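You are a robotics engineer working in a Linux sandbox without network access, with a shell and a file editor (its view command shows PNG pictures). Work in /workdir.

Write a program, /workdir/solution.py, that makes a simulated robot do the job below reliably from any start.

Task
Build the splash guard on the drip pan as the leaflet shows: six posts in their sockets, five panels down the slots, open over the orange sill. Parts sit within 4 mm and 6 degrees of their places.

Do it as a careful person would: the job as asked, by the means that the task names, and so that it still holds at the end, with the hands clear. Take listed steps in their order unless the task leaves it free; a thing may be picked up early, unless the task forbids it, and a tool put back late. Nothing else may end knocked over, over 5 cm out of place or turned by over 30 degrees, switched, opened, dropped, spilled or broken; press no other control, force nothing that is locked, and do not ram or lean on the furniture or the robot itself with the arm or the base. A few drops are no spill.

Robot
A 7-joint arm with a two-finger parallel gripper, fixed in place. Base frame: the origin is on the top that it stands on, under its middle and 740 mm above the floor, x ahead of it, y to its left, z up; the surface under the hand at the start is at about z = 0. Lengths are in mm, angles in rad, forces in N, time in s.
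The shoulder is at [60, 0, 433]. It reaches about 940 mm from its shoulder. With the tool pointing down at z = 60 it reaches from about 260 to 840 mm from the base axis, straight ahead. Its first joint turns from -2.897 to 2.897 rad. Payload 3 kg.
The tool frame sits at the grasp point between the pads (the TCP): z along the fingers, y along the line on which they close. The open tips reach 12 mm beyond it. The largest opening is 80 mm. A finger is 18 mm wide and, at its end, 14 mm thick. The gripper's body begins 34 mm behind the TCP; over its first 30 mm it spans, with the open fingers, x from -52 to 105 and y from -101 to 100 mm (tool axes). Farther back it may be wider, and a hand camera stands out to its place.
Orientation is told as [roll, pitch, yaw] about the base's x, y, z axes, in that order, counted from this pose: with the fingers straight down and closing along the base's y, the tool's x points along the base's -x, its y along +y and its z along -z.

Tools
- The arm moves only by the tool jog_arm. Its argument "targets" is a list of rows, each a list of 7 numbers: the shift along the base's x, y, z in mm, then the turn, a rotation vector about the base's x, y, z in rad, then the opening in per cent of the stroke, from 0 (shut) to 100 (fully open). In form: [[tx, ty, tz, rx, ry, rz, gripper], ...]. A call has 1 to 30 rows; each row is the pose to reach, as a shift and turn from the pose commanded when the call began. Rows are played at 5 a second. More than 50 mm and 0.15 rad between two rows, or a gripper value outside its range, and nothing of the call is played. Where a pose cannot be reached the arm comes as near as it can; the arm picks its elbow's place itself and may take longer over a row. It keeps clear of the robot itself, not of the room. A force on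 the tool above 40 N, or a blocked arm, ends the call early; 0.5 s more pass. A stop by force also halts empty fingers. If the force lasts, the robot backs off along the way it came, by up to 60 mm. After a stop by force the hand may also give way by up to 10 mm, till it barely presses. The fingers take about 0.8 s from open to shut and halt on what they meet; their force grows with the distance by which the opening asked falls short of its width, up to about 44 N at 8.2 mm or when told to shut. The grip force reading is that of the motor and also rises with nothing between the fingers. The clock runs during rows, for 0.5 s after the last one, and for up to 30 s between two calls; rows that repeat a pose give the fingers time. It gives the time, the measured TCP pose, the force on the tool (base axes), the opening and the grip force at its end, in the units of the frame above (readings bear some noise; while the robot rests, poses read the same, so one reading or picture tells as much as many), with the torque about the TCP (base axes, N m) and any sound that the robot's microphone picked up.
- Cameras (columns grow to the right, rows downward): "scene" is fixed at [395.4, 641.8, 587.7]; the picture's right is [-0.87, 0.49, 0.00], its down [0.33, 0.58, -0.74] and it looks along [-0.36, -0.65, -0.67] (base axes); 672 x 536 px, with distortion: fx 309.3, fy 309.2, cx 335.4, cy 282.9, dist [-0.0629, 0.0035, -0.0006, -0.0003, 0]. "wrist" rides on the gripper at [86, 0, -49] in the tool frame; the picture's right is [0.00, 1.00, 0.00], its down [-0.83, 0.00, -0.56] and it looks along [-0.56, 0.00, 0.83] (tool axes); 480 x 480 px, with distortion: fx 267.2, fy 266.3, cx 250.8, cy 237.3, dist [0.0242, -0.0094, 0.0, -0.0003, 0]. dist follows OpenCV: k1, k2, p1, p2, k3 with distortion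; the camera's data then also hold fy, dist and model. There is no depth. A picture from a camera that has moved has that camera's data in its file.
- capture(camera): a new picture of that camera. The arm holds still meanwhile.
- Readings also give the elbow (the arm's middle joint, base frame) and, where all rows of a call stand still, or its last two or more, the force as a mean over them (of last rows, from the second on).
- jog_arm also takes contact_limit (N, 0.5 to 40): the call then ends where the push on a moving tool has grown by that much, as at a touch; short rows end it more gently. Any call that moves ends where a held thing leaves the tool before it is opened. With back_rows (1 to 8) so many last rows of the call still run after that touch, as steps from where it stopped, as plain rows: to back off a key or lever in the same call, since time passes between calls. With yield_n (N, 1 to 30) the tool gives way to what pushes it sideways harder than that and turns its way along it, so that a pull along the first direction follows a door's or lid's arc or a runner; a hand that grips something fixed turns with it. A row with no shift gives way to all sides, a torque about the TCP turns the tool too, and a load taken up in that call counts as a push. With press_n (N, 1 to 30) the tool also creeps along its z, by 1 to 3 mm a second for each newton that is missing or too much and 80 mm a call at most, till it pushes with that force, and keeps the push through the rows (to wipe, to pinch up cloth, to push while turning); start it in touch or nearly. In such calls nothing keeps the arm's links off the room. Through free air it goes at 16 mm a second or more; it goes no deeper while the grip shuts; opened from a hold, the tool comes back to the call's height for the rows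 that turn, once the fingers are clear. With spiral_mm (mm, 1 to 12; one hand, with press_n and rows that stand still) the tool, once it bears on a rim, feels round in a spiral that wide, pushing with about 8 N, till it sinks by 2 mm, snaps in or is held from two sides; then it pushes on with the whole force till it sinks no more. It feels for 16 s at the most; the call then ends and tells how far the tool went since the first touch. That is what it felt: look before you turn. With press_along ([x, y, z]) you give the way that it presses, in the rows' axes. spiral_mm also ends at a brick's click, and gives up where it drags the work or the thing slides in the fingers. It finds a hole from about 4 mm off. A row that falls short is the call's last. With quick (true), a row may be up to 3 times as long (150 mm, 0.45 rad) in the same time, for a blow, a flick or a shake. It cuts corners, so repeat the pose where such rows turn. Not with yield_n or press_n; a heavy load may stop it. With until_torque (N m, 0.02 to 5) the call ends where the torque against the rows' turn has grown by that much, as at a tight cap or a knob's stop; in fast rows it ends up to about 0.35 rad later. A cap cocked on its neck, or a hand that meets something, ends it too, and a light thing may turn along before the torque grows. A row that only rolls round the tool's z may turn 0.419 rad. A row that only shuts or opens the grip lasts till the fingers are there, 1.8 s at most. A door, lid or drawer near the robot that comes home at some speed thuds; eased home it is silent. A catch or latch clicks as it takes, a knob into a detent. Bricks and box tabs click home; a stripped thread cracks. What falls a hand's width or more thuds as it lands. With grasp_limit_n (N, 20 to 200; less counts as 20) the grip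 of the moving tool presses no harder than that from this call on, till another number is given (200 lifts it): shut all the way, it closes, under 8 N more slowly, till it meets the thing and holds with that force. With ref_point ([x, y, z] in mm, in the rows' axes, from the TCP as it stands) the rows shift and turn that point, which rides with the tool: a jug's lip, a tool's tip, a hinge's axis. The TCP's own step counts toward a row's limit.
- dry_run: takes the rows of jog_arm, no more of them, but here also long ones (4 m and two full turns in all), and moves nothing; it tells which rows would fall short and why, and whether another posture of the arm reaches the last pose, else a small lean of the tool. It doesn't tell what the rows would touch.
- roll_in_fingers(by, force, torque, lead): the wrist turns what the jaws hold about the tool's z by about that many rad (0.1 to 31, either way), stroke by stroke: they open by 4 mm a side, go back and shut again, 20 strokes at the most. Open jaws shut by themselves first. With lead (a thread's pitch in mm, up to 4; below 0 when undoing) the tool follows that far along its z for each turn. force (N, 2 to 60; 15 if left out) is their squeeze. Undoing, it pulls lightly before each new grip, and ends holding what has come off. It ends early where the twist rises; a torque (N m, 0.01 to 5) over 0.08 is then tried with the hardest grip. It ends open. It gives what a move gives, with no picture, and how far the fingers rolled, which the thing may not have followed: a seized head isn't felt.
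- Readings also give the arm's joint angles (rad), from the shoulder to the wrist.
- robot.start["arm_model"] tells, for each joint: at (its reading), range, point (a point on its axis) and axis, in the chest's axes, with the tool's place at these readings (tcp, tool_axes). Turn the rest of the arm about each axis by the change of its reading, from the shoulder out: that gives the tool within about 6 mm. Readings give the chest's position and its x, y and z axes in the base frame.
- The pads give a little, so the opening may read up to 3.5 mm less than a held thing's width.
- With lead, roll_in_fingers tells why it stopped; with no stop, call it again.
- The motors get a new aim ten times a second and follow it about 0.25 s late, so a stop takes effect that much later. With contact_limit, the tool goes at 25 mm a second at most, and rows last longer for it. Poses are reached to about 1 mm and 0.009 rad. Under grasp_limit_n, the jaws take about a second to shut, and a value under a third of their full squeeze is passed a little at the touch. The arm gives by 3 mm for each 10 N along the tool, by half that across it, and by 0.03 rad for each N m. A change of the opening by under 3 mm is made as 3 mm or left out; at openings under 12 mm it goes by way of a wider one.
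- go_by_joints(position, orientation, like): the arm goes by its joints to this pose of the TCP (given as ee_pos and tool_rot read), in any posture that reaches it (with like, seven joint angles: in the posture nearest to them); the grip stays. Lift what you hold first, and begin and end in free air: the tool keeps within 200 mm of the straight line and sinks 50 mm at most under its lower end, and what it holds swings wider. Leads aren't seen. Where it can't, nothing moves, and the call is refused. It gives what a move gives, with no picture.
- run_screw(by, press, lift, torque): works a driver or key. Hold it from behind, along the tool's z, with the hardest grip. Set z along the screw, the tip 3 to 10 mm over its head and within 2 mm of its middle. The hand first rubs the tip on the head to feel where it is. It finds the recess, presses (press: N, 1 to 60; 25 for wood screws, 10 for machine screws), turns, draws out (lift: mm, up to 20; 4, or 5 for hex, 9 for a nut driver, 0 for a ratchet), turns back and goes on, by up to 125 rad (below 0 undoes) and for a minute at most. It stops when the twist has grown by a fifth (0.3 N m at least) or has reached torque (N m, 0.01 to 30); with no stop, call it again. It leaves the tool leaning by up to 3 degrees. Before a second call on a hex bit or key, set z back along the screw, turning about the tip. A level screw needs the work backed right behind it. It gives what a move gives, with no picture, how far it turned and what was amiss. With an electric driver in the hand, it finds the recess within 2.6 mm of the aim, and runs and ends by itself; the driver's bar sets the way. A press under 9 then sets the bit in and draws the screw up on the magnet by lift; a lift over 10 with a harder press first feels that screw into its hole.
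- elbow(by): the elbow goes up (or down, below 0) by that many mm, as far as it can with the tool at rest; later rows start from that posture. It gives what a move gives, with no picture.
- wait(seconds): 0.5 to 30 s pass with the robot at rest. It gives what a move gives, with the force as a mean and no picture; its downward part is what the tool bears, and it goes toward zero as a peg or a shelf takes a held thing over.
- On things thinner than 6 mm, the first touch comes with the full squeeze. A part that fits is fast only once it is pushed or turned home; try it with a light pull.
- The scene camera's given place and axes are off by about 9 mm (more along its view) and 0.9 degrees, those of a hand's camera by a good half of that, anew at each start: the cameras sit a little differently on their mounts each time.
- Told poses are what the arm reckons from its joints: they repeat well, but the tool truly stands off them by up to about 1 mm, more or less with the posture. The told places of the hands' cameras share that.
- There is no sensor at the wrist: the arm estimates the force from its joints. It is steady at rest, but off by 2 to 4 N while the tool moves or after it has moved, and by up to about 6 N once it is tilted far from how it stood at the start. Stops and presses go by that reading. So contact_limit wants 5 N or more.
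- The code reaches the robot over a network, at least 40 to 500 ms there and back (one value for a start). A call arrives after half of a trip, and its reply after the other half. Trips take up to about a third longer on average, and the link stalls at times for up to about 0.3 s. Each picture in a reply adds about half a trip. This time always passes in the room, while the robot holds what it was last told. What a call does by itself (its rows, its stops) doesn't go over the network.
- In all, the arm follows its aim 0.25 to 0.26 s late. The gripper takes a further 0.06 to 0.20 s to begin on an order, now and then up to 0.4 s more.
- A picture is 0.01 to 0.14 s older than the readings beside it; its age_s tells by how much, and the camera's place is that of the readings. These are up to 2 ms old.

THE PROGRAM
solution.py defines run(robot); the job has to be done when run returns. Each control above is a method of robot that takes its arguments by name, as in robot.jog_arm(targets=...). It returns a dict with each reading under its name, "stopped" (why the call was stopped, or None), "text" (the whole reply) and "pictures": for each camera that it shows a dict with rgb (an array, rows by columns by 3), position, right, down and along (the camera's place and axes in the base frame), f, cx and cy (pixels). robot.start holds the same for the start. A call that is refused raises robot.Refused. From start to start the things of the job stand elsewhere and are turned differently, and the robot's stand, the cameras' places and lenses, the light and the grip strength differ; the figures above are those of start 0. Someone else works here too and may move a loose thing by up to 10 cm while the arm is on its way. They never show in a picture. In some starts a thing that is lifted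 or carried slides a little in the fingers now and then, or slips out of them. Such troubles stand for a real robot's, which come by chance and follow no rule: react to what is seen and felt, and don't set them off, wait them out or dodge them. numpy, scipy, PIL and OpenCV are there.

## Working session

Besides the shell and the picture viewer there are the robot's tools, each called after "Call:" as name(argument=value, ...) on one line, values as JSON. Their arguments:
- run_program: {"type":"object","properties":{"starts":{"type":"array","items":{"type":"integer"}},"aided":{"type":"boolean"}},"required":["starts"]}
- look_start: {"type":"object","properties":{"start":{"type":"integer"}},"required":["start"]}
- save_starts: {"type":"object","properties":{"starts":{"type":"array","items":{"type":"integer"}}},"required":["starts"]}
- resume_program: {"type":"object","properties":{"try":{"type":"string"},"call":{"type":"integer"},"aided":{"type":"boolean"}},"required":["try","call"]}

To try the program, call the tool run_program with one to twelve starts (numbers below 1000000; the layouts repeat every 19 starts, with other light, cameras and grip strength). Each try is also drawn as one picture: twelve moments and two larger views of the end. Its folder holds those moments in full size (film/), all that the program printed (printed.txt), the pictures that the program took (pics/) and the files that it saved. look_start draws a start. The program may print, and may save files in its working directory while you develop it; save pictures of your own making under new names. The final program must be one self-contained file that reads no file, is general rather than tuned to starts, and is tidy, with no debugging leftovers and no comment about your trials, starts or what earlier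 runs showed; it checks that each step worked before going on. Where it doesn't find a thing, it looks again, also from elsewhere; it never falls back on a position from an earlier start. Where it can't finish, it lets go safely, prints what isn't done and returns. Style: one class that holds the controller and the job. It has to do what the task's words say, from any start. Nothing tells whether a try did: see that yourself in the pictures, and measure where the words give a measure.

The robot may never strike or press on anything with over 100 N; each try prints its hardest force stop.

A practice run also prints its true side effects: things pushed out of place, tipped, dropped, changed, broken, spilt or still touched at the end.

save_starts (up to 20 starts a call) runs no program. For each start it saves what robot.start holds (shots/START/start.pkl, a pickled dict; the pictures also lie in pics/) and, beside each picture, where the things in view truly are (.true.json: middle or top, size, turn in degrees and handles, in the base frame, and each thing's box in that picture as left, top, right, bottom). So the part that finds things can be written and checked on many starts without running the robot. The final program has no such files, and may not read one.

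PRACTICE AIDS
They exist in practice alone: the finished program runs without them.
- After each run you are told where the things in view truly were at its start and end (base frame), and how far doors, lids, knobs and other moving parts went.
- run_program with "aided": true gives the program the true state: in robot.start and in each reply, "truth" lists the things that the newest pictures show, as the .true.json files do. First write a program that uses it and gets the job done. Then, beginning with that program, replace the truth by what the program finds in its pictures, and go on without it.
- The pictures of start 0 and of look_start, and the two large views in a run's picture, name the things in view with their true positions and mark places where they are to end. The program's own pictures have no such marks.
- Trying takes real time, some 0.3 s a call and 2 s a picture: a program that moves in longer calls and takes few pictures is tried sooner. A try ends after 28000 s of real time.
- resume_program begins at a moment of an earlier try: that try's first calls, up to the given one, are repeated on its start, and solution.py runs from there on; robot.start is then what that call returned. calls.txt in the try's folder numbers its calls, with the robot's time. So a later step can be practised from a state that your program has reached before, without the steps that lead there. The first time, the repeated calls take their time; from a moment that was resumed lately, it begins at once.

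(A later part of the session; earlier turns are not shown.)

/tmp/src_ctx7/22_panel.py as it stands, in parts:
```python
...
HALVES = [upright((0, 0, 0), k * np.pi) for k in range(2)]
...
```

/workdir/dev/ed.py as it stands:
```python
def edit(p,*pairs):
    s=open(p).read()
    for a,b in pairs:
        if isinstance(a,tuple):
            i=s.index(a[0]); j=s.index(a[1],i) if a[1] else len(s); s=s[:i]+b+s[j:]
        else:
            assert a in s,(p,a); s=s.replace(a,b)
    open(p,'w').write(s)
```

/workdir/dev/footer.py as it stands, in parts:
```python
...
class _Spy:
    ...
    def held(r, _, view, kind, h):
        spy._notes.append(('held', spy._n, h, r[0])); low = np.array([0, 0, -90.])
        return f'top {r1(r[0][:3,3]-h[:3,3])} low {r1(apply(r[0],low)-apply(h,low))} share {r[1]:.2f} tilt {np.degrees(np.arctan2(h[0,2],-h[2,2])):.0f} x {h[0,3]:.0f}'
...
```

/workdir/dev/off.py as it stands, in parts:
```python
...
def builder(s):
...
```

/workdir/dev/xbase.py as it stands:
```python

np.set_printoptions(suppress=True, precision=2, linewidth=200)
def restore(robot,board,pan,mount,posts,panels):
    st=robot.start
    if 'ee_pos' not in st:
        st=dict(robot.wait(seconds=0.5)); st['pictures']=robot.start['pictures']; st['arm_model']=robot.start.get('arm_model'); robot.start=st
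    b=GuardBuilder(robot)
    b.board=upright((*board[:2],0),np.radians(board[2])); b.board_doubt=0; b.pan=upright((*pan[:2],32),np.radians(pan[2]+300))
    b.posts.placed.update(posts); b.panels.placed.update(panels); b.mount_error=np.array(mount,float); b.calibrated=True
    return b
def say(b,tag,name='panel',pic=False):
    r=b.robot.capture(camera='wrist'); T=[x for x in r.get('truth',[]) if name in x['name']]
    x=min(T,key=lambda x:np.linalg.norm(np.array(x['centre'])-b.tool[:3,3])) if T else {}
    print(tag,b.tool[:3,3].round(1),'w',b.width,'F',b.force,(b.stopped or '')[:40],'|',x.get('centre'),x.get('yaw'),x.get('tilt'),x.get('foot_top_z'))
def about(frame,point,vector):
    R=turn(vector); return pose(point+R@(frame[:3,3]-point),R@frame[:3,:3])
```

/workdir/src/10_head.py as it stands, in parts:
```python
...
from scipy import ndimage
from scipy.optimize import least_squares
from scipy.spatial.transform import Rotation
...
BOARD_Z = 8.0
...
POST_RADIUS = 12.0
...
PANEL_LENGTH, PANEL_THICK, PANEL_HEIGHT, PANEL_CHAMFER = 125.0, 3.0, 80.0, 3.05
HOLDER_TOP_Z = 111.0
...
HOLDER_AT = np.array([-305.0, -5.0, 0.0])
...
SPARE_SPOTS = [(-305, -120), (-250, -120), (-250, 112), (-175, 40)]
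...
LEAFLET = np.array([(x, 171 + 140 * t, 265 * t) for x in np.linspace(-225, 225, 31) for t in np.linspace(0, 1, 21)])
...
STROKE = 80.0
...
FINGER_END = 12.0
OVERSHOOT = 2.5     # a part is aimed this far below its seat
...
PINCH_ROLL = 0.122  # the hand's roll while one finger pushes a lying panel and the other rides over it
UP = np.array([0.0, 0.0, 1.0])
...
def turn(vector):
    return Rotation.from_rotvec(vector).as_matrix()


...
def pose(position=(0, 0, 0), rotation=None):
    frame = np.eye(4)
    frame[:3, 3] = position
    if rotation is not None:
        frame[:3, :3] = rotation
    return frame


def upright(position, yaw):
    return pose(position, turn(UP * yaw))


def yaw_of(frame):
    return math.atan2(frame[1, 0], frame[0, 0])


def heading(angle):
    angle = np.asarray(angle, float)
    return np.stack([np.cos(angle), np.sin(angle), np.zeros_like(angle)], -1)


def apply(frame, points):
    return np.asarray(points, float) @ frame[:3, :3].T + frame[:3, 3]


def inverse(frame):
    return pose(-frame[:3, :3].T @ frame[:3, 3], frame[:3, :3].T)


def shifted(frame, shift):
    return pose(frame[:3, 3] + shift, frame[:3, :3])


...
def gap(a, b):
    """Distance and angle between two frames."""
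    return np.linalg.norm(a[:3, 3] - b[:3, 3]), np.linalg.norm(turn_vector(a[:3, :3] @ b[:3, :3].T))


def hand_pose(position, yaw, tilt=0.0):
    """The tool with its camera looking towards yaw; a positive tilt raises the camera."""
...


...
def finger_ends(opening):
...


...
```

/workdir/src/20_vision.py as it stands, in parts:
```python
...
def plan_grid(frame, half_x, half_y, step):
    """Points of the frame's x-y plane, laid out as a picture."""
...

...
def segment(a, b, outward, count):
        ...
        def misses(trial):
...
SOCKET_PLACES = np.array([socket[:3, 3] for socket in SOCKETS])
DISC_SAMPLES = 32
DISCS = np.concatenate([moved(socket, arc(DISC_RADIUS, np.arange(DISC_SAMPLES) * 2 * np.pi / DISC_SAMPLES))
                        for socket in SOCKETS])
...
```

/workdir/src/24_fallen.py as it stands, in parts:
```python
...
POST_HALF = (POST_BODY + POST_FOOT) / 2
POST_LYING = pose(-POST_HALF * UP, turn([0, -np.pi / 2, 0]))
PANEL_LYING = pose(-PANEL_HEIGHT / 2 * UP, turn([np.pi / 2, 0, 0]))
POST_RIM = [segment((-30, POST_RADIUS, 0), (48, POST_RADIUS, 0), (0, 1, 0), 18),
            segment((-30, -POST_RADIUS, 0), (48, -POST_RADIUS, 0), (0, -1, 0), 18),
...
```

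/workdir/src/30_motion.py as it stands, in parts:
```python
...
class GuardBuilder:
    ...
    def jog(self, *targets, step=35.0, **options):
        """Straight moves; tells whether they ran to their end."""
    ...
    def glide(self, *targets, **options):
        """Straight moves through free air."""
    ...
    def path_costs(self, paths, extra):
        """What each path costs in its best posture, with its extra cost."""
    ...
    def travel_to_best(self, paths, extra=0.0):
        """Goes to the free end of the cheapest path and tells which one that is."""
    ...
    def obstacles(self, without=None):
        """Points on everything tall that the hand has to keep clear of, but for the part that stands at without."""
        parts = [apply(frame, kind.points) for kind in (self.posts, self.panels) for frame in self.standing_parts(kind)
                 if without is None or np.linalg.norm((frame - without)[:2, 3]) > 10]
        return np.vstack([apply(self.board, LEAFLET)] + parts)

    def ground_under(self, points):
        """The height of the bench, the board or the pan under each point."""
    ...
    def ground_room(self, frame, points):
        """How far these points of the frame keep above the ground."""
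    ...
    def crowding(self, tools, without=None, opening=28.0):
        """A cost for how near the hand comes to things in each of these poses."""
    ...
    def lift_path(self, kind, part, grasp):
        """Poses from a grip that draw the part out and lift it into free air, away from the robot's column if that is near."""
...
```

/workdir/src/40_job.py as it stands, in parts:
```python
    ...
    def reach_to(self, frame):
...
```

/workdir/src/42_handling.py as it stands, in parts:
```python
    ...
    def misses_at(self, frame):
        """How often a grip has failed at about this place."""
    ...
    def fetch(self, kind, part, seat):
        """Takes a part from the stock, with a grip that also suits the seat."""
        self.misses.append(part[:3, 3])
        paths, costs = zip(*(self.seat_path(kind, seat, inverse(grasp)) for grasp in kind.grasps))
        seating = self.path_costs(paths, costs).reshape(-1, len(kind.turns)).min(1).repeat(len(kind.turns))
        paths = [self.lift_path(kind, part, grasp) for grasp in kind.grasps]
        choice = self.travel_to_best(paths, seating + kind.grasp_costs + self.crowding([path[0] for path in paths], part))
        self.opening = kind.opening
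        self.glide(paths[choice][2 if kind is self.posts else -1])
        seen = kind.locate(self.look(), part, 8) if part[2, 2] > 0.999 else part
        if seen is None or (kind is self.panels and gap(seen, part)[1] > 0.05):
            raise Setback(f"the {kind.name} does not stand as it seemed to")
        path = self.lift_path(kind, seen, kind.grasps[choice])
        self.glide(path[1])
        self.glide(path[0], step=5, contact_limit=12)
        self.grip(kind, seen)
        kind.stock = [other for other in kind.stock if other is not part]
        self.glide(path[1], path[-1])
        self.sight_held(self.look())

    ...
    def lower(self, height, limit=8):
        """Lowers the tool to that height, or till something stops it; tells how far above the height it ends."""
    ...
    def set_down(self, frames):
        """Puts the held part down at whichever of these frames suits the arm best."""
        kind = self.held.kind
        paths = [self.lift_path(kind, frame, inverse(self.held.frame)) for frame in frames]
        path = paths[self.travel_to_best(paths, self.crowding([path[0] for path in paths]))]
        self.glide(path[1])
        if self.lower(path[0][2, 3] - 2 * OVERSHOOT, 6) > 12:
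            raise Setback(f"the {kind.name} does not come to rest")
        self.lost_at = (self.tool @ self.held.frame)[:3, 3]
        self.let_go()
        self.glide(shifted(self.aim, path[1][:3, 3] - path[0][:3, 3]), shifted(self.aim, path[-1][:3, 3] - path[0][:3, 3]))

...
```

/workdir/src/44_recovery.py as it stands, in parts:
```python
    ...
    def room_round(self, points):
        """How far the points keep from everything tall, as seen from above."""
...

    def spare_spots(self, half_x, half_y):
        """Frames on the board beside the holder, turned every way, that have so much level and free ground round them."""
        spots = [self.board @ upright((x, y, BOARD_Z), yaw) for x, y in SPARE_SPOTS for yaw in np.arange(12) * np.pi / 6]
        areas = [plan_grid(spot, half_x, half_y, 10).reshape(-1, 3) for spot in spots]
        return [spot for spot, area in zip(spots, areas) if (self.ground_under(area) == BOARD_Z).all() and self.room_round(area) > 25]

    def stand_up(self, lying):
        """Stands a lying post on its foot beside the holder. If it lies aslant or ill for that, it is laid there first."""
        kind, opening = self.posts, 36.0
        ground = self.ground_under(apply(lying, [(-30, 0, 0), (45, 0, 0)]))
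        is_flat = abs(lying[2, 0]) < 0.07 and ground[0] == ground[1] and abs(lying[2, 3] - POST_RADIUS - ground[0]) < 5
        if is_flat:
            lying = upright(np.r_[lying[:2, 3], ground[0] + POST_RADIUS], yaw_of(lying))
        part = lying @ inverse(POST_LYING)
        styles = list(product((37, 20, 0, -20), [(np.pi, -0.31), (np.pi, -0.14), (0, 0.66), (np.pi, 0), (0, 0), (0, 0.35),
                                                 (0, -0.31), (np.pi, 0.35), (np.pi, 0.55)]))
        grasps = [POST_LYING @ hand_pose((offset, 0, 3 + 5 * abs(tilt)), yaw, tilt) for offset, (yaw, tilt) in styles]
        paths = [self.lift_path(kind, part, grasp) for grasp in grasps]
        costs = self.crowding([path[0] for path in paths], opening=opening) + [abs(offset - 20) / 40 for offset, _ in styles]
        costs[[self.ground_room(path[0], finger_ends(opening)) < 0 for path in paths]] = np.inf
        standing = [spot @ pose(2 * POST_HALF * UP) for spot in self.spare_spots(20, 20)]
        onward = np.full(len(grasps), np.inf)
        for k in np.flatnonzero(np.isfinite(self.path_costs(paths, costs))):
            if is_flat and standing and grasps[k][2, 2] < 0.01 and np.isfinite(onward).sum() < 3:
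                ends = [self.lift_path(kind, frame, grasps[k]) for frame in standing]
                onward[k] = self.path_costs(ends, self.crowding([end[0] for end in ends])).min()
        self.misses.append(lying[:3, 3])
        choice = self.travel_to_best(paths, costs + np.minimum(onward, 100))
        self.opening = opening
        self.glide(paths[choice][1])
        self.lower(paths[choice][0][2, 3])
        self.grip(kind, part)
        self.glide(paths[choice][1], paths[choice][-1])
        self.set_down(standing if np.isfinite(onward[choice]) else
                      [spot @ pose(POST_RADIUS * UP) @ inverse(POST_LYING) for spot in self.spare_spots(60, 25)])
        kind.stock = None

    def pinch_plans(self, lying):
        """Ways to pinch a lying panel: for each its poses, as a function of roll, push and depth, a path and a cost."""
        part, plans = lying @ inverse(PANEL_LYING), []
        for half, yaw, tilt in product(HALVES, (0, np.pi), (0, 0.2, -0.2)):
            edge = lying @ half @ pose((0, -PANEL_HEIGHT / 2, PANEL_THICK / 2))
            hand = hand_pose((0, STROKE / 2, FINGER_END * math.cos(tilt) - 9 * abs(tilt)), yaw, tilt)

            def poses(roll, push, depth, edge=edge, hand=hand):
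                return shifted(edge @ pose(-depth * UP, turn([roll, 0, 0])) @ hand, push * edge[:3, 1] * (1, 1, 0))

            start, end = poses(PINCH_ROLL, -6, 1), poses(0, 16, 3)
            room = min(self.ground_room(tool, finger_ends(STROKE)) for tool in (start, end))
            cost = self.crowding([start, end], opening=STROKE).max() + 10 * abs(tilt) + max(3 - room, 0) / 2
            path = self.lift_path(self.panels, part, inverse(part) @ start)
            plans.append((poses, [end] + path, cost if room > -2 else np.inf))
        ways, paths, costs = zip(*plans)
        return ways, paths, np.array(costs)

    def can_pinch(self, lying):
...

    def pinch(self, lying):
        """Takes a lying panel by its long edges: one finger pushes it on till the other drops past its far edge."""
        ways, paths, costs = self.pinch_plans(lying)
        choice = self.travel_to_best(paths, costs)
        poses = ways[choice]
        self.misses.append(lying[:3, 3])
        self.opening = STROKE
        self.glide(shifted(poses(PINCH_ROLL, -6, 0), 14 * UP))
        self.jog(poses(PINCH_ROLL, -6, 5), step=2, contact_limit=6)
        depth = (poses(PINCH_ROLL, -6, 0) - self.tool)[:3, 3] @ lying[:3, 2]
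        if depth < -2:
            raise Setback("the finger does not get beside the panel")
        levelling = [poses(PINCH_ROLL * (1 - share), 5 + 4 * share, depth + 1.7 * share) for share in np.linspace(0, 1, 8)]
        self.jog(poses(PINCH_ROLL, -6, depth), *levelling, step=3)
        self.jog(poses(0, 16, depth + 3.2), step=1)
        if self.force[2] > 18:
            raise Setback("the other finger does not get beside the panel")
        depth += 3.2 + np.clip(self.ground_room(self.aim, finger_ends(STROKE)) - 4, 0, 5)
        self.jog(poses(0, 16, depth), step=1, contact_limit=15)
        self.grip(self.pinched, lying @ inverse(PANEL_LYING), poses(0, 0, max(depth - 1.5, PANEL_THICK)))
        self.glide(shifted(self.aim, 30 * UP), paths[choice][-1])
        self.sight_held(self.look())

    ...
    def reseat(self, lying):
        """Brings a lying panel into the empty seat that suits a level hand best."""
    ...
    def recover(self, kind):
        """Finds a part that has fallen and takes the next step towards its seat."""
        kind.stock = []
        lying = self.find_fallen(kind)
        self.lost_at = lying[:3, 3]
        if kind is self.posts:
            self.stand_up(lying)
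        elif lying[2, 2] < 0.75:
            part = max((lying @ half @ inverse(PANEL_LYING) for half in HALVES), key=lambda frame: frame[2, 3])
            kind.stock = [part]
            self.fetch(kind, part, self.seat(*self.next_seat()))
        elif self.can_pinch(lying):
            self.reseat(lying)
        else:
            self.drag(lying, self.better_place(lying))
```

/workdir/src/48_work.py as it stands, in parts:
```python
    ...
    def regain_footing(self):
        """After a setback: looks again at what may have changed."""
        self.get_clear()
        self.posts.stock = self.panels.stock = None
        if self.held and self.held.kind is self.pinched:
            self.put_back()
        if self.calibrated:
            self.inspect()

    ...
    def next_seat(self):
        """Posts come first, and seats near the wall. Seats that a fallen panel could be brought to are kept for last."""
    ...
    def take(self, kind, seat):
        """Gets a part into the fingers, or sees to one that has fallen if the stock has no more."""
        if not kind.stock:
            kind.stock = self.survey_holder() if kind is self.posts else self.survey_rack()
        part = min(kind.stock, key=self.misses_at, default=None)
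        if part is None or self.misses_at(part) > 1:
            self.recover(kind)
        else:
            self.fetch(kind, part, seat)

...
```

```bash
cd /workdir
cat > /tmp/e.py <<'E'
exec(open('/workdir/dev/ed.py').read())
edit('/workdir/src/10_head.py',("from scipy.optimize import least_squares","from scipy.optimize import least_squares, linprog"))
edit('/workdir/src/24_fallen.py',("POST_RIM = [segment((-30","PANEL_FACE = plan_grid(pose(), 60, 40, 10).reshape(-1, 3)\nPOST_RIM = [segment((-30"))
edit('/workdir/src/42_handling.py',
("""        if seen is None or (kind is self.panels""","""        if seen is None and self.misses_at(part) > 1:
            seen = part
        if seen is None or (kind is self.panels"""),
("""        if self.lower(path[0][2, 3] - 2 * OVERSHOOT, 6) > 12:
            raise""","""        if self.lower(path[0][2, 3] - 2 * OVERSHOOT, 6) > 12 and kind is self.posts:
            self.jog(self.aim, self.aim, press_n=8, press_along=[0, 0, -1], spiral_mm=8)
            self.aim = self.tool
        if self.tool[2, 3] > path[0][2, 3] + 7:
            raise"""))
edit('/workdir/src/48_work.py',
("if self.held and self.held.kind is self.pinched:","if self.held and abs(self.held.home[2, 2]) < 0.6:"),
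("""        if part is None or self.misses_at(part) > 1:
            self.recover(kind)
        else:
            self.fetch(kind, part, seat)""","""        if part is not None and self.misses_at(part) % 3 < 2:
            return self.fetch(kind, part, seat)
        if part is not None:
            self.misses.append(part[:3, 3])
        self.recover(kind)"""))
edit('/workdir/src/44_recovery.py',
(("    def spare_spots","    def stand_up"),'''    def spare_spots(self):
        """Ways to lay a post on the board beside the holder, with level and free ground round it."""
        spots = [self.board @ upright((x, y, BOARD_Z), yaw) for x, y in SPARE_SPOTS for yaw in np.arange(12) * np.pi / 6]
        areas = [plan_grid(spot, 60, 25, 10).reshape(-1, 3) for spot in spots]
        return [spot @ pose(POST_RADIUS * UP) @ inverse(POST_LYING) for spot, area in zip(spots, areas)
                if (self.ground_under(area) == BOARD_Z).all() and self.room_round(area) > 25]

'''),
('''"""Stands a lying post on its foot beside the holder. If it lies aslant or ill for that, it is laid there first."""''','''"""Returns a lying post to the holder. If it lies aslant or ill for that, it is first laid beside the holder."""'''),
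("standing = [spot @ pose(2 * POST_HALF * UP) for spot in self.spare_spots(20, 20)]","""standing = [self.board @ upright(HOLDER_AT + (*hole, HOLDER_TOP_Z), yaw)
                    for hole in HOLDER_GRID for yaw in np.arange(12) * np.pi / 6]"""),
("is_flat and standing and grasps","is_flat and grasps"),
(("        self.set_down(standing if","        kind.stock = None"),"        self.set_down(standing if np.isfinite(onward[choice]) else self.spare_spots())\n"),
(("    def pinch_plans","    def pinch("),'''    def resting(self, lying, load=(0, 0, 0)):
        """The frame in which the ground bears a panel that lies at this place and is pressed down at that point."""
        heights = self.ground_under(apply(lying, PANEL_FACE)) + PANEL_THICK / 2
        slope_x, slope_y, height = linprog(load + UP, -PANEL_FACE - UP, -heights, bounds=(None, None)).x
        return upright(np.r_[lying[:2, 3], height], yaw_of(lying)) @ pose(rotation=turn(np.arctan([slope_y, -slope_x, 0])))

    def pinch_plans(self, lying):
        """Ways to pinch a lying panel: for each its poses, as a function of roll, push and depth, a path and a cost.

        It costs more if the panel lies aslant, and more again if the push makes it lie otherwise.
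        """
        part, plans = lying @ inverse(PANEL_LYING), []
        for half in HALVES:
            edge = lying @ half @ pose((0, -PANEL_HEIGHT / 2, PANEL_THICK / 2))
            tipping = np.linalg.norm(self.resting(shifted(lying, 22 * edge[:3, 1]))[:3, 2] - lying[:3, 2])
            unrest = 60 * np.linalg.norm(lying[:2, 2]) + 200 * tipping + 15 * self.misses_at(lying)
            for yaw, tilt in product((0, np.pi), (0, 0.2, -0.2)):
                hand = hand_pose((0, STROKE / 2, FINGER_END * math.cos(tilt) - 9 * abs(tilt)), yaw, tilt)

                def poses(roll, push, depth, edge=edge, hand=hand):
                    return shifted(edge @ pose(-depth * UP, turn([roll, 0, 0])) @ hand, push * edge[:3, 1] * (1, 1, 0))

                start, end = poses(PINCH_ROLL, -6, 1), poses(0, 16, 3)
                room = min(self.ground_room(tool, finger_ends(STROKE)) for tool in (start, end))
                cost = self.crowding([start, end], opening=STROKE).max() + 10 * abs(tilt) + max(3 - room, 0) / 2
                path = self.lift_path(self.panels, part, inverse(part) @ start)
                plans.append((poses, [end] + path, cost + unrest if room > -2 else np.inf))
        ways, paths, costs = zip(*plans)
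        return ways, paths, np.array(costs)

    def slides_freely(self, lying, load, shift):
        """Whether a lying panel, pressed down at that point, can be shifted so far without running into anything."""
        count = math.ceil(np.linalg.norm(shift) / 8)
        room = min(self.room_round(apply(lying, PANEL_FACE)) - 2, 12)
        for _ in range(count):
            before = apply(self.resting(lying, load), 1.06 * PANEL_FACE)
            after, lying = before + shift / count, shifted(lying, shift / count)
            if (self.ground_under(after) > np.maximum(after[:, 2] + 4, self.ground_under(before))).any():
                return False
            if self.room_round(apply(lying, PANEL_FACE)) < room:
                return False
        return True

    def drag_plans(self, lying, load, shift):
        """Paths on which the shut fingertips slide a lying panel along, and their costs."""
        part = lying @ inverse(PANEL_LYING)
        first, last = (apply(self.resting(frame, load), load) + UP * (FINGER_END + 2) for frame in (lying, shifted(lying, shift)))
        styles = list(product((0.0, 0.35, 0.7), np.arange(12) * np.pi / 6))
        paths = [[hand_pose(last, yaw, tilt)] + self.lift_path(self.panels, part, inverse(part) @ hand_pose(first, yaw, tilt))
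                 for tilt, yaw in styles]
        return paths, [self.crowding([*path[:2], (path[0] + path[1]) / 2], opening=0).max() + 6 * tilt
                       for path, (tilt, _) in zip(paths, styles)]

    def better_place(self, lying):
        """Where to press on a lying panel and how to shift it so that it is easier to pinch; None if it lies best as it is."""
        best, least = None, self.path_costs(*self.pinch_plans(lying)[1:]).min()
        shifts = (10 + 190 * self.random.random((300, 1)) ** 1.5) * heading(self.random.uniform(0, 2 * np.pi, 300))
        loads = np.array([(0, 0, 0), (42, 0, 0), (-42, 0, 0), (0, 24, 0), (0, -24, 0)])
        tries = 20
        for shift in sorted(shifts, key=np.linalg.norm):
            effort = 5 + np.linalg.norm(shift) / 30
            if not tries or effort + 3 > least:
                break
            _, paths, costs = self.pinch_plans(self.resting(shifted(lying, shift)))
            for load in loads if effort + costs.min() + 3 < least else ():
                if self.slides_freely(lying, load, shift):
                    plans = self.drag_plans(lying, load, shift)
                    if np.isfinite(min(plans[1])):
                        tries -= 1
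                        cost = effort + self.path_costs(paths, costs).min() + self.path_costs(*plans).min() / 4
                        best, least = ((load, shift), cost) if cost < least else (best, least)
                        break
        return best

    def drag(self, lying, load, shift):
        """Slides a lying panel along under the shut fingertips."""
        paths, costs = self.drag_plans(lying, load, shift)
        path = paths[self.travel_to_best(paths, costs)]
        self.opening = 0.0
        self.glide(path[2])
        self.lower(path[1][2, 3] - 12, 6)
        self.jog(shifted(self.aim, shift), step=4, press_n=6, press_along=[0, 0, -1])
        self.lost_at = self.tool[:3, 3]
        self.glide(shifted(self.aim, 30 * UP), shifted(path[-1], shift))

'''),
(("        elif self.can_pinch(lying):",None),'''        else:
            resting = self.resting(lying)
            distance, angle = gap(resting, lying)
            lying = resting if distance < 6 and angle < 0.09 else lying
            slide = self.better_place(lying)
            self.drag(lying, *slide) if slide else self.reseat(lying)

'''))
E
python3 /tmp/e.py; cat dev/t_reseat.py | head -30; cat > dev/t_drag.py <<'E'
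"""offline: for lying panels at board places, what does better_place find? args: start n_panels_placed"""
exec(open('/workdir/dev/off.py').read())
import time
s=int(sys.argv[1]); b,posts,panels=builder(s); b.pan[2,3]=32; b.posts.placed=set(range(6)); b.posts.stock=[]; b.panels.stock=[]
for i in range(4): b.panels.placed.add(b.next_seat()[1])
for x,y,a in eval(sys.argv[2]):
    L=b.resting(b.board@upright((x,y,0),np.radians(a))); t=time.time()
    c=b.path_costs(*b.pinch_plans(L)[1:]).min(); r=b.better_place(L)
    o=f'{s} ({x},{y},{a}) z={L[2,3]:.0f} tilt={np.degrees(np.arccos(L[2,2])):.0f} here={c:.1f}'
    if r:
        E=b.resting(shifted(L,r[1])); o+=f' -> load {r[0][:2]} to {(inverse(b.board)@E)[:3,3].round()} tilt={np.degrees(np.arccos(E[2,2])):.0f} cost={b.path_costs(*b.pinch_plans(E)[1:]).min():.1f}'
    print(o,f'{time.time()-t:.0f}s',flush=True)
E
C="[(211,53,26),(175,115,31),(300,0,0),(300,135,0),(370,20,5),(235,-20,0),(290,-90,10),(0,-70,0),(25,-50,40),(300,-170,0),(300,20,80)]"; python3 dev/t_drag.py 0 "$C" & python3 dev/t_drag.py 11 "$C"; wait
```

```text
exec(open('/workdir/dev/off.py').read())
lay=[int(x) for x in sys.argv[1:]] or range(19)
for s in lay:
    b,posts,panels=builder(s)
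    b.posts.placed.update(range(6)); b.posts.stock=[]; b.panels.stock=[]
    kind=b.pinched
    out=[]
    for number in range(5):
        b.panels.placed.clear(); b.panels.placed.update(set(range(5))-{number})
        held = inverse(PANEL_LYING @ hand_pose((0, 0, FINGER_TIP), 0.0))
        plans=[b.seat_path(kind,b.seat(kind,number)@t,held) for t in kind.turns]
        paths,ex=map(np.array,zip(*plans))
        c=b.path_costs(paths,ex); c0=b.path_costs(paths,0*np.ones(4))
        out.append(f"{number}:"+"/".join(f"{e:.0f},{x:.0f}" for e,x in zip(ex,c0)))
    print(s,np.round(b.pan[:2,3]),round(np.degrees(yaw_of(b.board))),round(np.degrees(yaw_of(b.pan))),'  '.join(out),flush=True)
0 (211,53,26) z=22 tilt=10 here=20.3 -> load [ 0 24] to [271.  61.  30.] tilt=0 cost=5.2 22s
11 (211,53,26) z=22 tilt=10 here=19.7 -> load [0 0] to [249.  76.  30.] tilt=0 cost=4.5 21s
11 (175,115,31) z=20 tilt=9 here=inf -> load [  0 -24] to [247. -22.  30.] tilt=0 cost=5.3 14s
11 (300,0,0) z=30 tilt=0 here=3.8 1s
0 (175,115,31) z=20 tilt=9 here=inf -> load [42  0] to [261. -31.  30.] tilt=nan cost=6.0 16s
0 (300,0,0) z=30 tilt=0 here=4.6 1s
0 (300,135,0) z=18 tilt=22 here=inf -> load [0 0] to [327. 118.  24.] tilt=14 cost=21.6 17s
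11 (300,135,0) z=18 tilt=22 here=inf -> load [0 0] to [306. 122.  23.] tilt=18 cost=26.8 22s
0 (370,20,5) z=24 tilt=14 here=18.1 -> load [0 0] to [349.  15.  30.] tilt=nan cost=4.4 28s
11 (370,20,5) z=24 tilt=14 here=19.4 -> load [42  0] to [316.  41.  30.] tilt=0 cost=2.8 39s
0 (235,-20,0) z=24 tilt=14 here=19.9 -> load [42  0] to [219. -25.  31.] tilt=2 cost=8.1 16s
11 (235,-20,0) z=24 tilt=14 here=18.9 -> load [0 0] to [255.  -6.  30.] tilt=0 cost=5.6 28s
0 (290,-90,10) z=30 tilt=nan here=inf 27s
0 (0,-70,0) z=14 tilt=0 here=inf 12s
0 (25,-50,40) z=24 tilt=9 here=inf 7s
11 (290,-90,10) z=30 tilt=nan here=inf -> load [0 0] to [285. -79.  30.] tilt=nan cost=8.2 40s
0 (300,-170,0) z=8 tilt=8 here=inf 22s
11 (0,-70,0) z=25 tilt=16 here=inf -> load [0 0] to [ 13. -62.  26.] tilt=14 cost=39.8 16s
11 (25,-50,40) z=26 tilt=14 here=inf 8s
0 (300,20,80) z=30 tilt=0 here=66.3 -> load [0 0] to [312.  21.  30.] tilt=0 cost=6.8 28s
11 (300,-170,0) z=8 tilt=9 here=inf 30s
11 (300,20,80) z=30 tilt=0 here=64.8 -> load [0 0] to [311.  24.  30.] tilt=0 cost=5.2 37s/workdir/dev/t_drag.py:11: RuntimeWarning: invalid value encountered in arccos
  E=b.resting(shifted(L,r[1])); o+=f' -> load {r[0][:2]} to {(inverse(b.board)@E)[:3,3].round()} tilt={np.degrees(np.arccos(E[2,2])):.0f} cost={b.path_costs(*b.pinch_plans(E)[1:]).min():.1f}'
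/workdir/dev/t_drag.py:9: RuntimeWarning: invalid value encountered in arccos
  o=f'{s} ({x},{y},{a}) z={L[2,3]:.0f} tilt={np.degrees(np.arccos(L[2,2])):.0f} here={c:.1f}'
/workdir/dev/t_drag.py:9: RuntimeWarning: invalid value encountered in arccos
  o=f'{s} ({x},{y},{a}) z={L[2,3]:.0f} tilt={np.degrees(np.arccos(L[2,2])):.0f} here={c:.1f}'
/workdir/dev/t_drag.py:11: RuntimeWarning: invalid value encountered in arccos
  E=b.resting(shifted(L,r[1])); o+=f' -> load {r[0][:2]} to {(inverse(b.board)@E)[:3,3].round()} tilt={np.degrees(np.arccos(E[2,2])):.0f} cost={b.path_costs(*b.pinch_plans(E)[1:]).min():.1f}'
```

```bash
cd /workdir; cat > /tmp/e.py <<'E'
exec(open('/workdir/dev/ed.py').read())
edit('/workdir/src/24_fallen.py',("POST_RIM = [segment((-30","PRESS_POINTS = np.array([(0, 0, 0), (44, 0, 0), (-44, 0, 0), (0, 26, 0), (0, -26, 0)], float)\nPOST_RIM = [segment((-30"))
edit('/workdir/src/44_recovery.py',
(("    def pinch_plans","            for yaw, tilt in product((0, np.pi)"),'''    def settled(self, lying):
        """The frame in which a panel was seen, corrected by how the ground there can bear it."""
        rests = [self.resting(shifted(lying, shift)) for shift in [0 * UP, *5 * heading(np.arange(8) * np.pi / 4)]]
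        best = min(rests, key=lambda rest: np.dot(gap(rest, lying), (1, 80)))
        return shifted(best, (lying - best)[:3, 3] * (1, 1, 0)) if np.dot(gap(best, lying), (1, 80)) < 14 else lying

    def pinch_plans(self, lying):
        """Ways to pinch a lying panel: for each its poses, as a function of roll, push and depth, a path and a cost.

        It costs more if the panel lies aslant, and more again if it may rock or tip as it is pushed.
        """
        def tipping(frame, load):
            return np.linalg.norm(self.resting(frame, load)[:3, 2] - lying[:3, 2])

        part, plans = lying @ inverse(PANEL_LYING), []
        rocking = max(tipping(lying, 0.45 * load) for load in PRESS_POINTS[1:])
        for half in HALVES:
            edge = lying @ half @ pose((0, -PANEL_HEIGHT / 2, PANEL_THICK / 2))
            unrest = 60 * np.linalg.norm(lying[:2, 2]) + 40 * rocking + 15 * self.misses_at(lying)
            unrest += 150 * tipping(shifted(lying, 22 * edge[:3, 1]), PRESS_POINTS[0])
'''),
(("    def better_place","    def drag("),'''    def better_place(self, lying):
        """Where to press on a lying panel and how to shift it so that it is easier to pinch; None if it lies best as it is."""
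        best, least = None, self.path_costs(*self.pinch_plans(lying)[1:]).min()
        if least < 10:
            return None
        loads = [load for load in PRESS_POINTS if self.path_costs(*self.drag_plans(lying, load, 0 * UP)).min() < 60]
        shifts = (10 + 190 * self.random.random((300, 1)) ** 1.5) * heading(self.random.uniform(0, 2 * np.pi, 300))
        ends = [self.resting(shifted(lying, shift)) for shift in shifts]
        plans = [self.pinch_plans(end)[1:] for end in ends]
        efforts = 5 + np.linalg.norm(shifts, axis=1) / 30
        guesses = efforts + [3 + costs.min() + max(340 - self.reach_to(end), 0) / 5 for (_, costs), end in zip(plans, ends)]
        for k in np.argsort(guesses):
            free = [load for load in loads if guesses[k] < least and self.slides_freely(lying, load, shifts[k])]
            cost = efforts[k] + self.path_costs(*plans[k]).min() if free else np.inf
            for load in free:
                if cost < least and self.path_costs(*self.drag_plans(lying, load, shifts[k])).min() < 60:
                    best, least = (load, shifts[k]), cost
        return best

'''),
(("            resting = self.resting(lying)\n","            slide ="),"            lying = self.settled(lying)\n"))
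E
python3 /tmp/e.py; sed -i 's/np.arccos(\([LE]\)\[2,2\])/np.arccos(min(1,\1[2,2]))/; s/L=b.resting(b.board@upright((x,y,0),np.radians(a)))/L=b.resting((b.pan if abs(x)<100 else b.board)@upright((x,y,0),np.radians(a)))/' dev/t_drag.py
C="[(211,53,26),(170,115,31),(300,135,0),(370,20,5),(235,-20,0),(290,-90,10),(0,0,0),(25,-20,40),(300,-135,0),(300,20,80)]"; python3 dev/t_drag.py 0 "$C" > /tmp/a & python3 dev/t_drag.py 11 "$C" >/tmp/b; wait; cat /tmp/a /tmp/b
```

```text
0 (211,53,26) z=22 tilt=10 here=22.7 -> load [ 0. 26.] to [271.  61.  30.] tilt=0 cost=5.2 17s
0 (170,115,31) z=10 tilt=0 here=inf 12s
0 (300,135,0) z=18 tilt=22 here=inf -> load [0. 0.] to [315.  84.  30.] tilt=0 cost=4.0 22s
0 (370,20,5) z=24 tilt=14 here=18.1 -> load [44.  0.] to [319.  16.  30.] tilt=0 cost=4.2 24s
0 (235,-20,0) z=24 tilt=14 here=19.9 -> load [44.  0.] to [211. -17.  31.] tilt=2 cost=9.1 17s
0 (290,-90,10) z=30 tilt=0 here=inf -> load [0. 0.] to [312.  22.  30.] tilt=0 cost=4.5 20s
0 (0,0,0) z=14 tilt=0 here=inf 12s
0 (25,-20,40) z=14 tilt=0 here=inf 12s
0 (300,-135,0) z=20 tilt=25 here=inf -> load [0. 0.] to [280.   3.  30.] tilt=0 cost=5.1 20s
0 (300,20,80) z=30 tilt=0 here=51.5 -> load [0. 0.] to [310.  22.  30.] tilt=0 cost=6.8 20s
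11 (211,53,26) z=22 tilt=10 here=22.0 -> load [ 0. 26.] to [291.  91.  30.] tilt=0 cost=3.5 17s
11 (170,115,31) z=10 tilt=0 here=inf 11s
11 (300,135,0) z=18 tilt=22 here=inf -> load [0. 0.] to [306.  91.  30.] tilt=0 cost=3.1 21s
11 (370,20,5) z=24 tilt=14 here=19.4 -> load [44.  0.] to [316.  63.  30.] tilt=0 cost=2.7 22s
11 (235,-20,0) z=24 tilt=14 here=18.9 20s
11 (290,-90,10) z=30 tilt=0 here=inf -> load [0. 0.] to [296.  52.  30.] tilt=0 cost=3.6 23s
11 (0,0,0) z=14 tilt=0 here=inf 17s
11 (25,-20,40) z=14 tilt=0 here=inf 13s
11 (300,-135,0) z=20 tilt=25 here=inf -> load [0. 0.] to [307.  49.  30.] tilt=0 cost=3.3 22s
11 (300,20,80) z=30 tilt=0 here=50.0 -> load [0. 0.] to [406. 119.  10.] tilt=0 cost=4.4 21s
```

```bash
cd /workdir; cat > /tmp/e.py <<'E'
exec(open('/workdir/dev/ed.py').read())
edit('/workdir/src/44_recovery.py',("PANEL_FACE)) - 2, 12)","PANEL_FACE)) - 2, 6)"))
edit('/workdir/src/30_motion.py',("return np.vstack([apply(self.board, LEAFLET)] + parts)","return np.vstack([apply(self.board, LEAFLET), apply(self.pan, SILL)] + parts)"))
edit('/workdir/src/20_vision.py',("DISC_SAMPLES = 32\n","SILL = np.linspace(SOCKET_PLACES[5], SOCKET_PLACES[0], 12)[2:-2] + 14 * UP\nDISC_SAMPLES = 32\n"))
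edit('/workdir/dev/t_drag.py',("range(4): b.panels","range(int((sys.argv+[4])[3])): b.panels"))
E
python3 /tmp/e.py
C="[(0,0,0),(25,-20,40),(-30,20,100),(10,40,170)]"; (for n in 0 2 3; do python3 dev/t_drag.py 0 "$C" $n; done; python3 dev/t_drag.py 0 "[(170,115,31),(165,100,0),(180,90,70)]") > /tmp/a & (for n in 0 2 3; do python3 dev/t_drag.py 11 "$C" $n; done; python3 dev/t_drag.py 11 "[(170,115,31),(165,100,0),(180,90,70)]") >/tmp/b; wait; cat /tmp/a /tmp/b
```

```text
0 (0,0,0) z=14 tilt=0 here=inf 26s
0 (25,-20,40) z=14 tilt=0 here=inf 15s
0 (-30,20,100) z=24 tilt=9 here=inf 15s
0 (10,40,170) z=24 tilt=9 here=inf -> load [-44.   0.] to [ -5. -71.  24.] tilt=9 cost=34.6 19s
0 (0,0,0) z=14 tilt=0 here=inf 24s
0 (25,-20,40) z=14 tilt=0 here=inf 14s
0 (-30,20,100) z=24 tilt=9 here=inf 12s
0 (10,40,170) z=24 tilt=9 here=inf 15s
0 (0,0,0) z=14 tilt=0 here=inf 20s
0 (25,-20,40) z=14 tilt=0 here=inf 14s
0 (-30,20,100) z=24 tilt=9 here=inf 11s
0 (10,40,170) z=24 tilt=9 here=inf 10s
0 (170,115,31) z=10 tilt=0 here=inf 13s
0 (165,100,0) z=10 tilt=0 here=inf 16s
0 (180,90,70) z=10 tilt=0 here=inf -> load [0. 0.] to [187.  81.  10.] tilt=0 cost=11.2 13s
11 (0,0,0) z=14 tilt=0 here=inf 30s
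11 (25,-20,40) z=14 tilt=0 here=inf 14s
11 (-30,20,100) z=24 tilt=9 here=inf 16s
11 (10,40,170) z=24 tilt=9 here=inf 17s
11 (0,0,0) z=14 tilt=0 here=inf 29s
11 (25,-20,40) z=14 tilt=0 here=inf 15s
11 (-30,20,100) z=24 tilt=9 here=inf 13s
11 (10,40,170) z=24 tilt=9 here=inf 16s
11 (0,0,0) z=14 tilt=0 here=inf 23s
11 (25,-20,40) z=14 tilt=0 here=inf 13s
11 (-30,20,100) z=24 tilt=9 here=inf 11s
11 (10,40,170) z=24 tilt=9 here=inf 11s
11 (170,115,31) z=10 tilt=0 here=inf 11s
11 (165,100,0) z=22 tilt=10 here=inf -> load [0. 0.] to [180.  73.  22.] tilt=10 cost=34.7 16s
11 (180,90,70) z=22 tilt=11 here=inf 15s
```

```bash
cd /workdir; grep -n '^DROPS\|^STOP\|^RESUME' solution.py; python3 dev/mk.py "drops=$(grep '^DROPS' solution.py | cut -d= -f2)"
```

```text
1716:DROPS=[('post',1,100,25,15),('panel',2,100,-90,0)]
1717:STOP=99
1718:RESUME=None
DROPS=[('post',1,100,25,15),('panel',2,100,-90,0)]
STOP=99
RESUME=None
```

Call:
run_program(starts=[38,49,55], aided=true)

```text
start 38: the program ran to its end; ended at 1017 s after 490 calls; force stops 0; side effects: none; picture: runs/040_start38/film.png
truly, at the start (base frame, mm): hexagonal drip pan middle [407.0, -234.0, 27.0], turned -12.0 degrees; slotted corner post middle [803.0, -265.0, 60.0], turned 180.0 degrees; slotted corner post middle [738.0, -265.0, 60.0], turned -155.0 degrees; slotted corner post middle [673.0, -265.0, 60.0], turned -130.0 degrees; slotted corner post middle [803.0, -355.0, 60.0], turned -105.0 degrees; slotted corner post middle [738.0, -355.0, 60.0], turned -80.0 degrees; slotted corner post middle [673.0, -355.0, 60.0], turned -55.0 degrees; guard panel middle [133.0, -215.0, 48.0], turned 180.0 degrees; guard panel middle [133.0, -263.0, 48.0], turned 180.0 degrees; guard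 panel middle [133.0, -311.0, 48.0], turned 180.0 degrees; guard panel middle [133.0, -359.0, 48.0], turned 180.0 degrees; guard panel middle [133.0, -407.0, 48.0], turned 180.0 degrees; splash guard kit board middle [433.0, -315.0, 14.0], turned 180.0 degrees
truly, at the end (base frame, mm): hexagonal drip pan middle [407.0, -234.0, 27.0], turned -12.0 degrees; slotted corner post middle [540.0, -262.0, 66.0], turned 108.0 degrees; slotted corner post middle [318.0, -335.0, 66.0], turned 108.0 degrees; slotted corner post middle [450.0, -362.0, 66.0], turned 168.0 degrees; slotted corner post middle [895.0, -302.0, 18.0], turned -122.0 degrees; slotted corner post middle [497.0, -133.0, 66.0], turned -72.0 degrees; slotted corner post middle [275.0, -207.0, 66.0], turned -72.0 degrees; guard panel middle [133.0, -215.0, 48.0], turned 180.0 degrees; guard panel middle [133.0, -263.0, 48.0], turned 180.0 degrees; guard panel middle [133.0, -311.0, 48.0], turned 180.0 degrees; guard panel middle [133.0, -359.0, 48.0], turned 180.0 degrees; guard panel middle [133.0, -407.0, 48.0], turned 180.0 degrees; splash guard kit board middle [433.0, -315.0, 14.0], turned 180.0 degrees; rumpled yellow t-shirt middle [983.0, -257.0, 36.0], its own corners (two of the hem, then the upper outer ends) [[1063.0, -257.0, 2.0], [990.0, -268.0, 2.0], [936.0, -165.0, 1.0], [1038.0, -340.0, 1.0]], the middle of its top edge [901.0, -244.0, 5.0], 19% lying open; splash guard leaflet middle [433.0, -583.0, 133.0], turned 180.0 degrees

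start 49: the program ran to its end; ended at 999 s after 468 calls; force stops 0; side effects: none; picture: runs/040_start49/film.png
truly, at the start (base frame, mm): hexagonal drip pan middle [529.0, 83.0, 27.0], turned -135.0 degrees; slotted corner post middle [755.0, 380.0, 60.0], turned -135.0 degrees; slotted corner post middle [709.0, 334.0, 60.0], turned -110.0 degrees; slotted corner post middle [663.0, 288.0, 60.0], turned -85.0 degrees; slotted corner post middle [819.0, 317.0, 60.0], turned -60.0 degrees; slotted corner post middle [773.0, 271.0, 60.0], turned -35.0 degrees; slotted corner post middle [727.0, 225.0, 60.0], turned -10.0 degrees; guard panel middle [246.0, -58.0, 48.0], turned -135.0 degrees; guard panel middle [280.0, -92.0, 48.0], turned -135.0 degrees; guard panel middle [314.0, -126.0, 48.0], turned -135.0 degrees; guard panel middle [348.0, -160.0, 48.0], turned -135.0 degrees; guard panel middle [382.0, -194.0, 48.0], turned -135.0 degrees; splash guard leaflet middle [718.0, -106.0, 133.0], turned -135.0 degrees; splash guard kit board middle [529.0, 83.0, 14.0], turned -135.0 degrees
truly, at the end (base frame, mm): hexagonal drip pan middle [529.0, 84.0, 27.0], turned -135.0 degrees; slotted corner post middle [494.0, 214.0, 66.0], turned -135.0 degrees; slotted corner post middle [434.0, -12.0, 66.0], turned -135.0 degrees; slotted corner post middle [659.0, 49.0, 66.0], turned -135.0 degrees; slotted corner post middle [399.0, 118.0, 66.0], turned 165.0 degrees; slotted corner post middle [624.0, 180.0, 66.0], turned -75.0 degrees; slotted corner post middle [564.0, -46.0, 66.0], turned -75.0 degrees; guard panel middle [416.0, 53.0, 72.0], turned -75.0 degrees; guard panel middle [641.0, 115.0, 72.0], turned -75.0 degrees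; guard panel middle [408.0, -222.0, 21.0], turned 119.0 degrees; guard panel middle [499.0, -29.0, 72.0], turned 165.0 degrees; guard panel middle [612.0, 2.0, 72.0], turned -135.0 degrees; splash guard leaflet middle [718.0, -106.0, 133.0], turned -135.0 degrees

start 55: the program ran to its end; ended at 530 s after 271 calls; force stops 0; side effects: none; picture: runs/040_start55/film.png
truly, at the start (base frame, mm): hexagonal drip pan middle [479.0, 174.0, 27.0], turned -67.0 degrees; slotted corner post middle [755.0, 380.0, 60.0], turned -135.0 degrees; slotted corner post middle [709.0, 334.0, 60.0], turned -110.0 degrees; slotted corner post middle [663.0, 288.0, 60.0], turned -85.0 degrees; slotted corner post middle [819.0, 317.0, 60.0], turned -60.0 degrees; slotted corner post middle [773.0, 271.0, 60.0], turned -35.0 degrees; slotted corner post middle [727.0, 225.0, 60.0], turned -10.0 degrees; guard panel middle [246.0, -58.0, 48.0], turned -135.0 degrees; guard panel middle [280.0, -92.0, 48.0], turned -135.0 degrees; guard panel middle [314.0, -126.0, 48.0], turned -135.0 degrees; guard panel middle [348.0, -160.0, 48.0], turned -135.0 degrees; guard panel middle [382.0, -194.0, 48.0], turned -135.0 degrees; splash guard kit board middle [529.0, 83.0, 14.0], turned -135.0 degrees; splash guard leaflet middle [718.0, -106.0, 133.0], turned -135.0 degrees
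truly, at the end (base frame, mm): hexagonal drip pan middle [480.0, 174.0, 27.0], turned -67.0 degrees; slotted corner post middle [398.0, 66.0, 66.0], turned 113.0 degrees; slotted corner post middle [614.0, 157.0, 66.0], turned -127.0 degrees; slotted corner post middle [532.0, 50.0, 66.0], turned 173.0 degrees; slotted corner post middle [861.0, 365.0, 27.0], turned -31.0 degrees; slotted corner post middle [953.0, 105.0, 12.0], turned -51.0 degrees; slotted corner post middle [561.0, 281.0, 66.0], turned 53.0 degrees; guard panel middle [246.0, -58.0, 48.0], turned -135.0 degrees; guard panel middle [280.0, -92.0, 48.0], turned -135.0 degrees; guard panel middle [314.0, -126.0, 48.0], turned -135.0 degrees; guard panel middle [348.0, -160.0, 48.0], turned -135.0 degrees; guard panel middle [382.0, -194.0, 48.0], turned -135.0 degrees; splash guard kit board middle [529.0, 83.0, 14.0], turned -135.0 degrees; rumpled yellow t-shirt middle [877.0, 514.0, 36.0], its own corners (two of the hem, then the upper outer ends) [[934.0, 569.0, 2.0], [890.0, 511.0, 2.0], [778.0, 545.0, 1.0], [974.0, 493.0, 1.0]], the middle of its top edge [810.0, 464.0, 5.0], 19% lying open; splash guard leaflet middle [718.0, -106.0, 133.0], turned -135.0 degrees
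```

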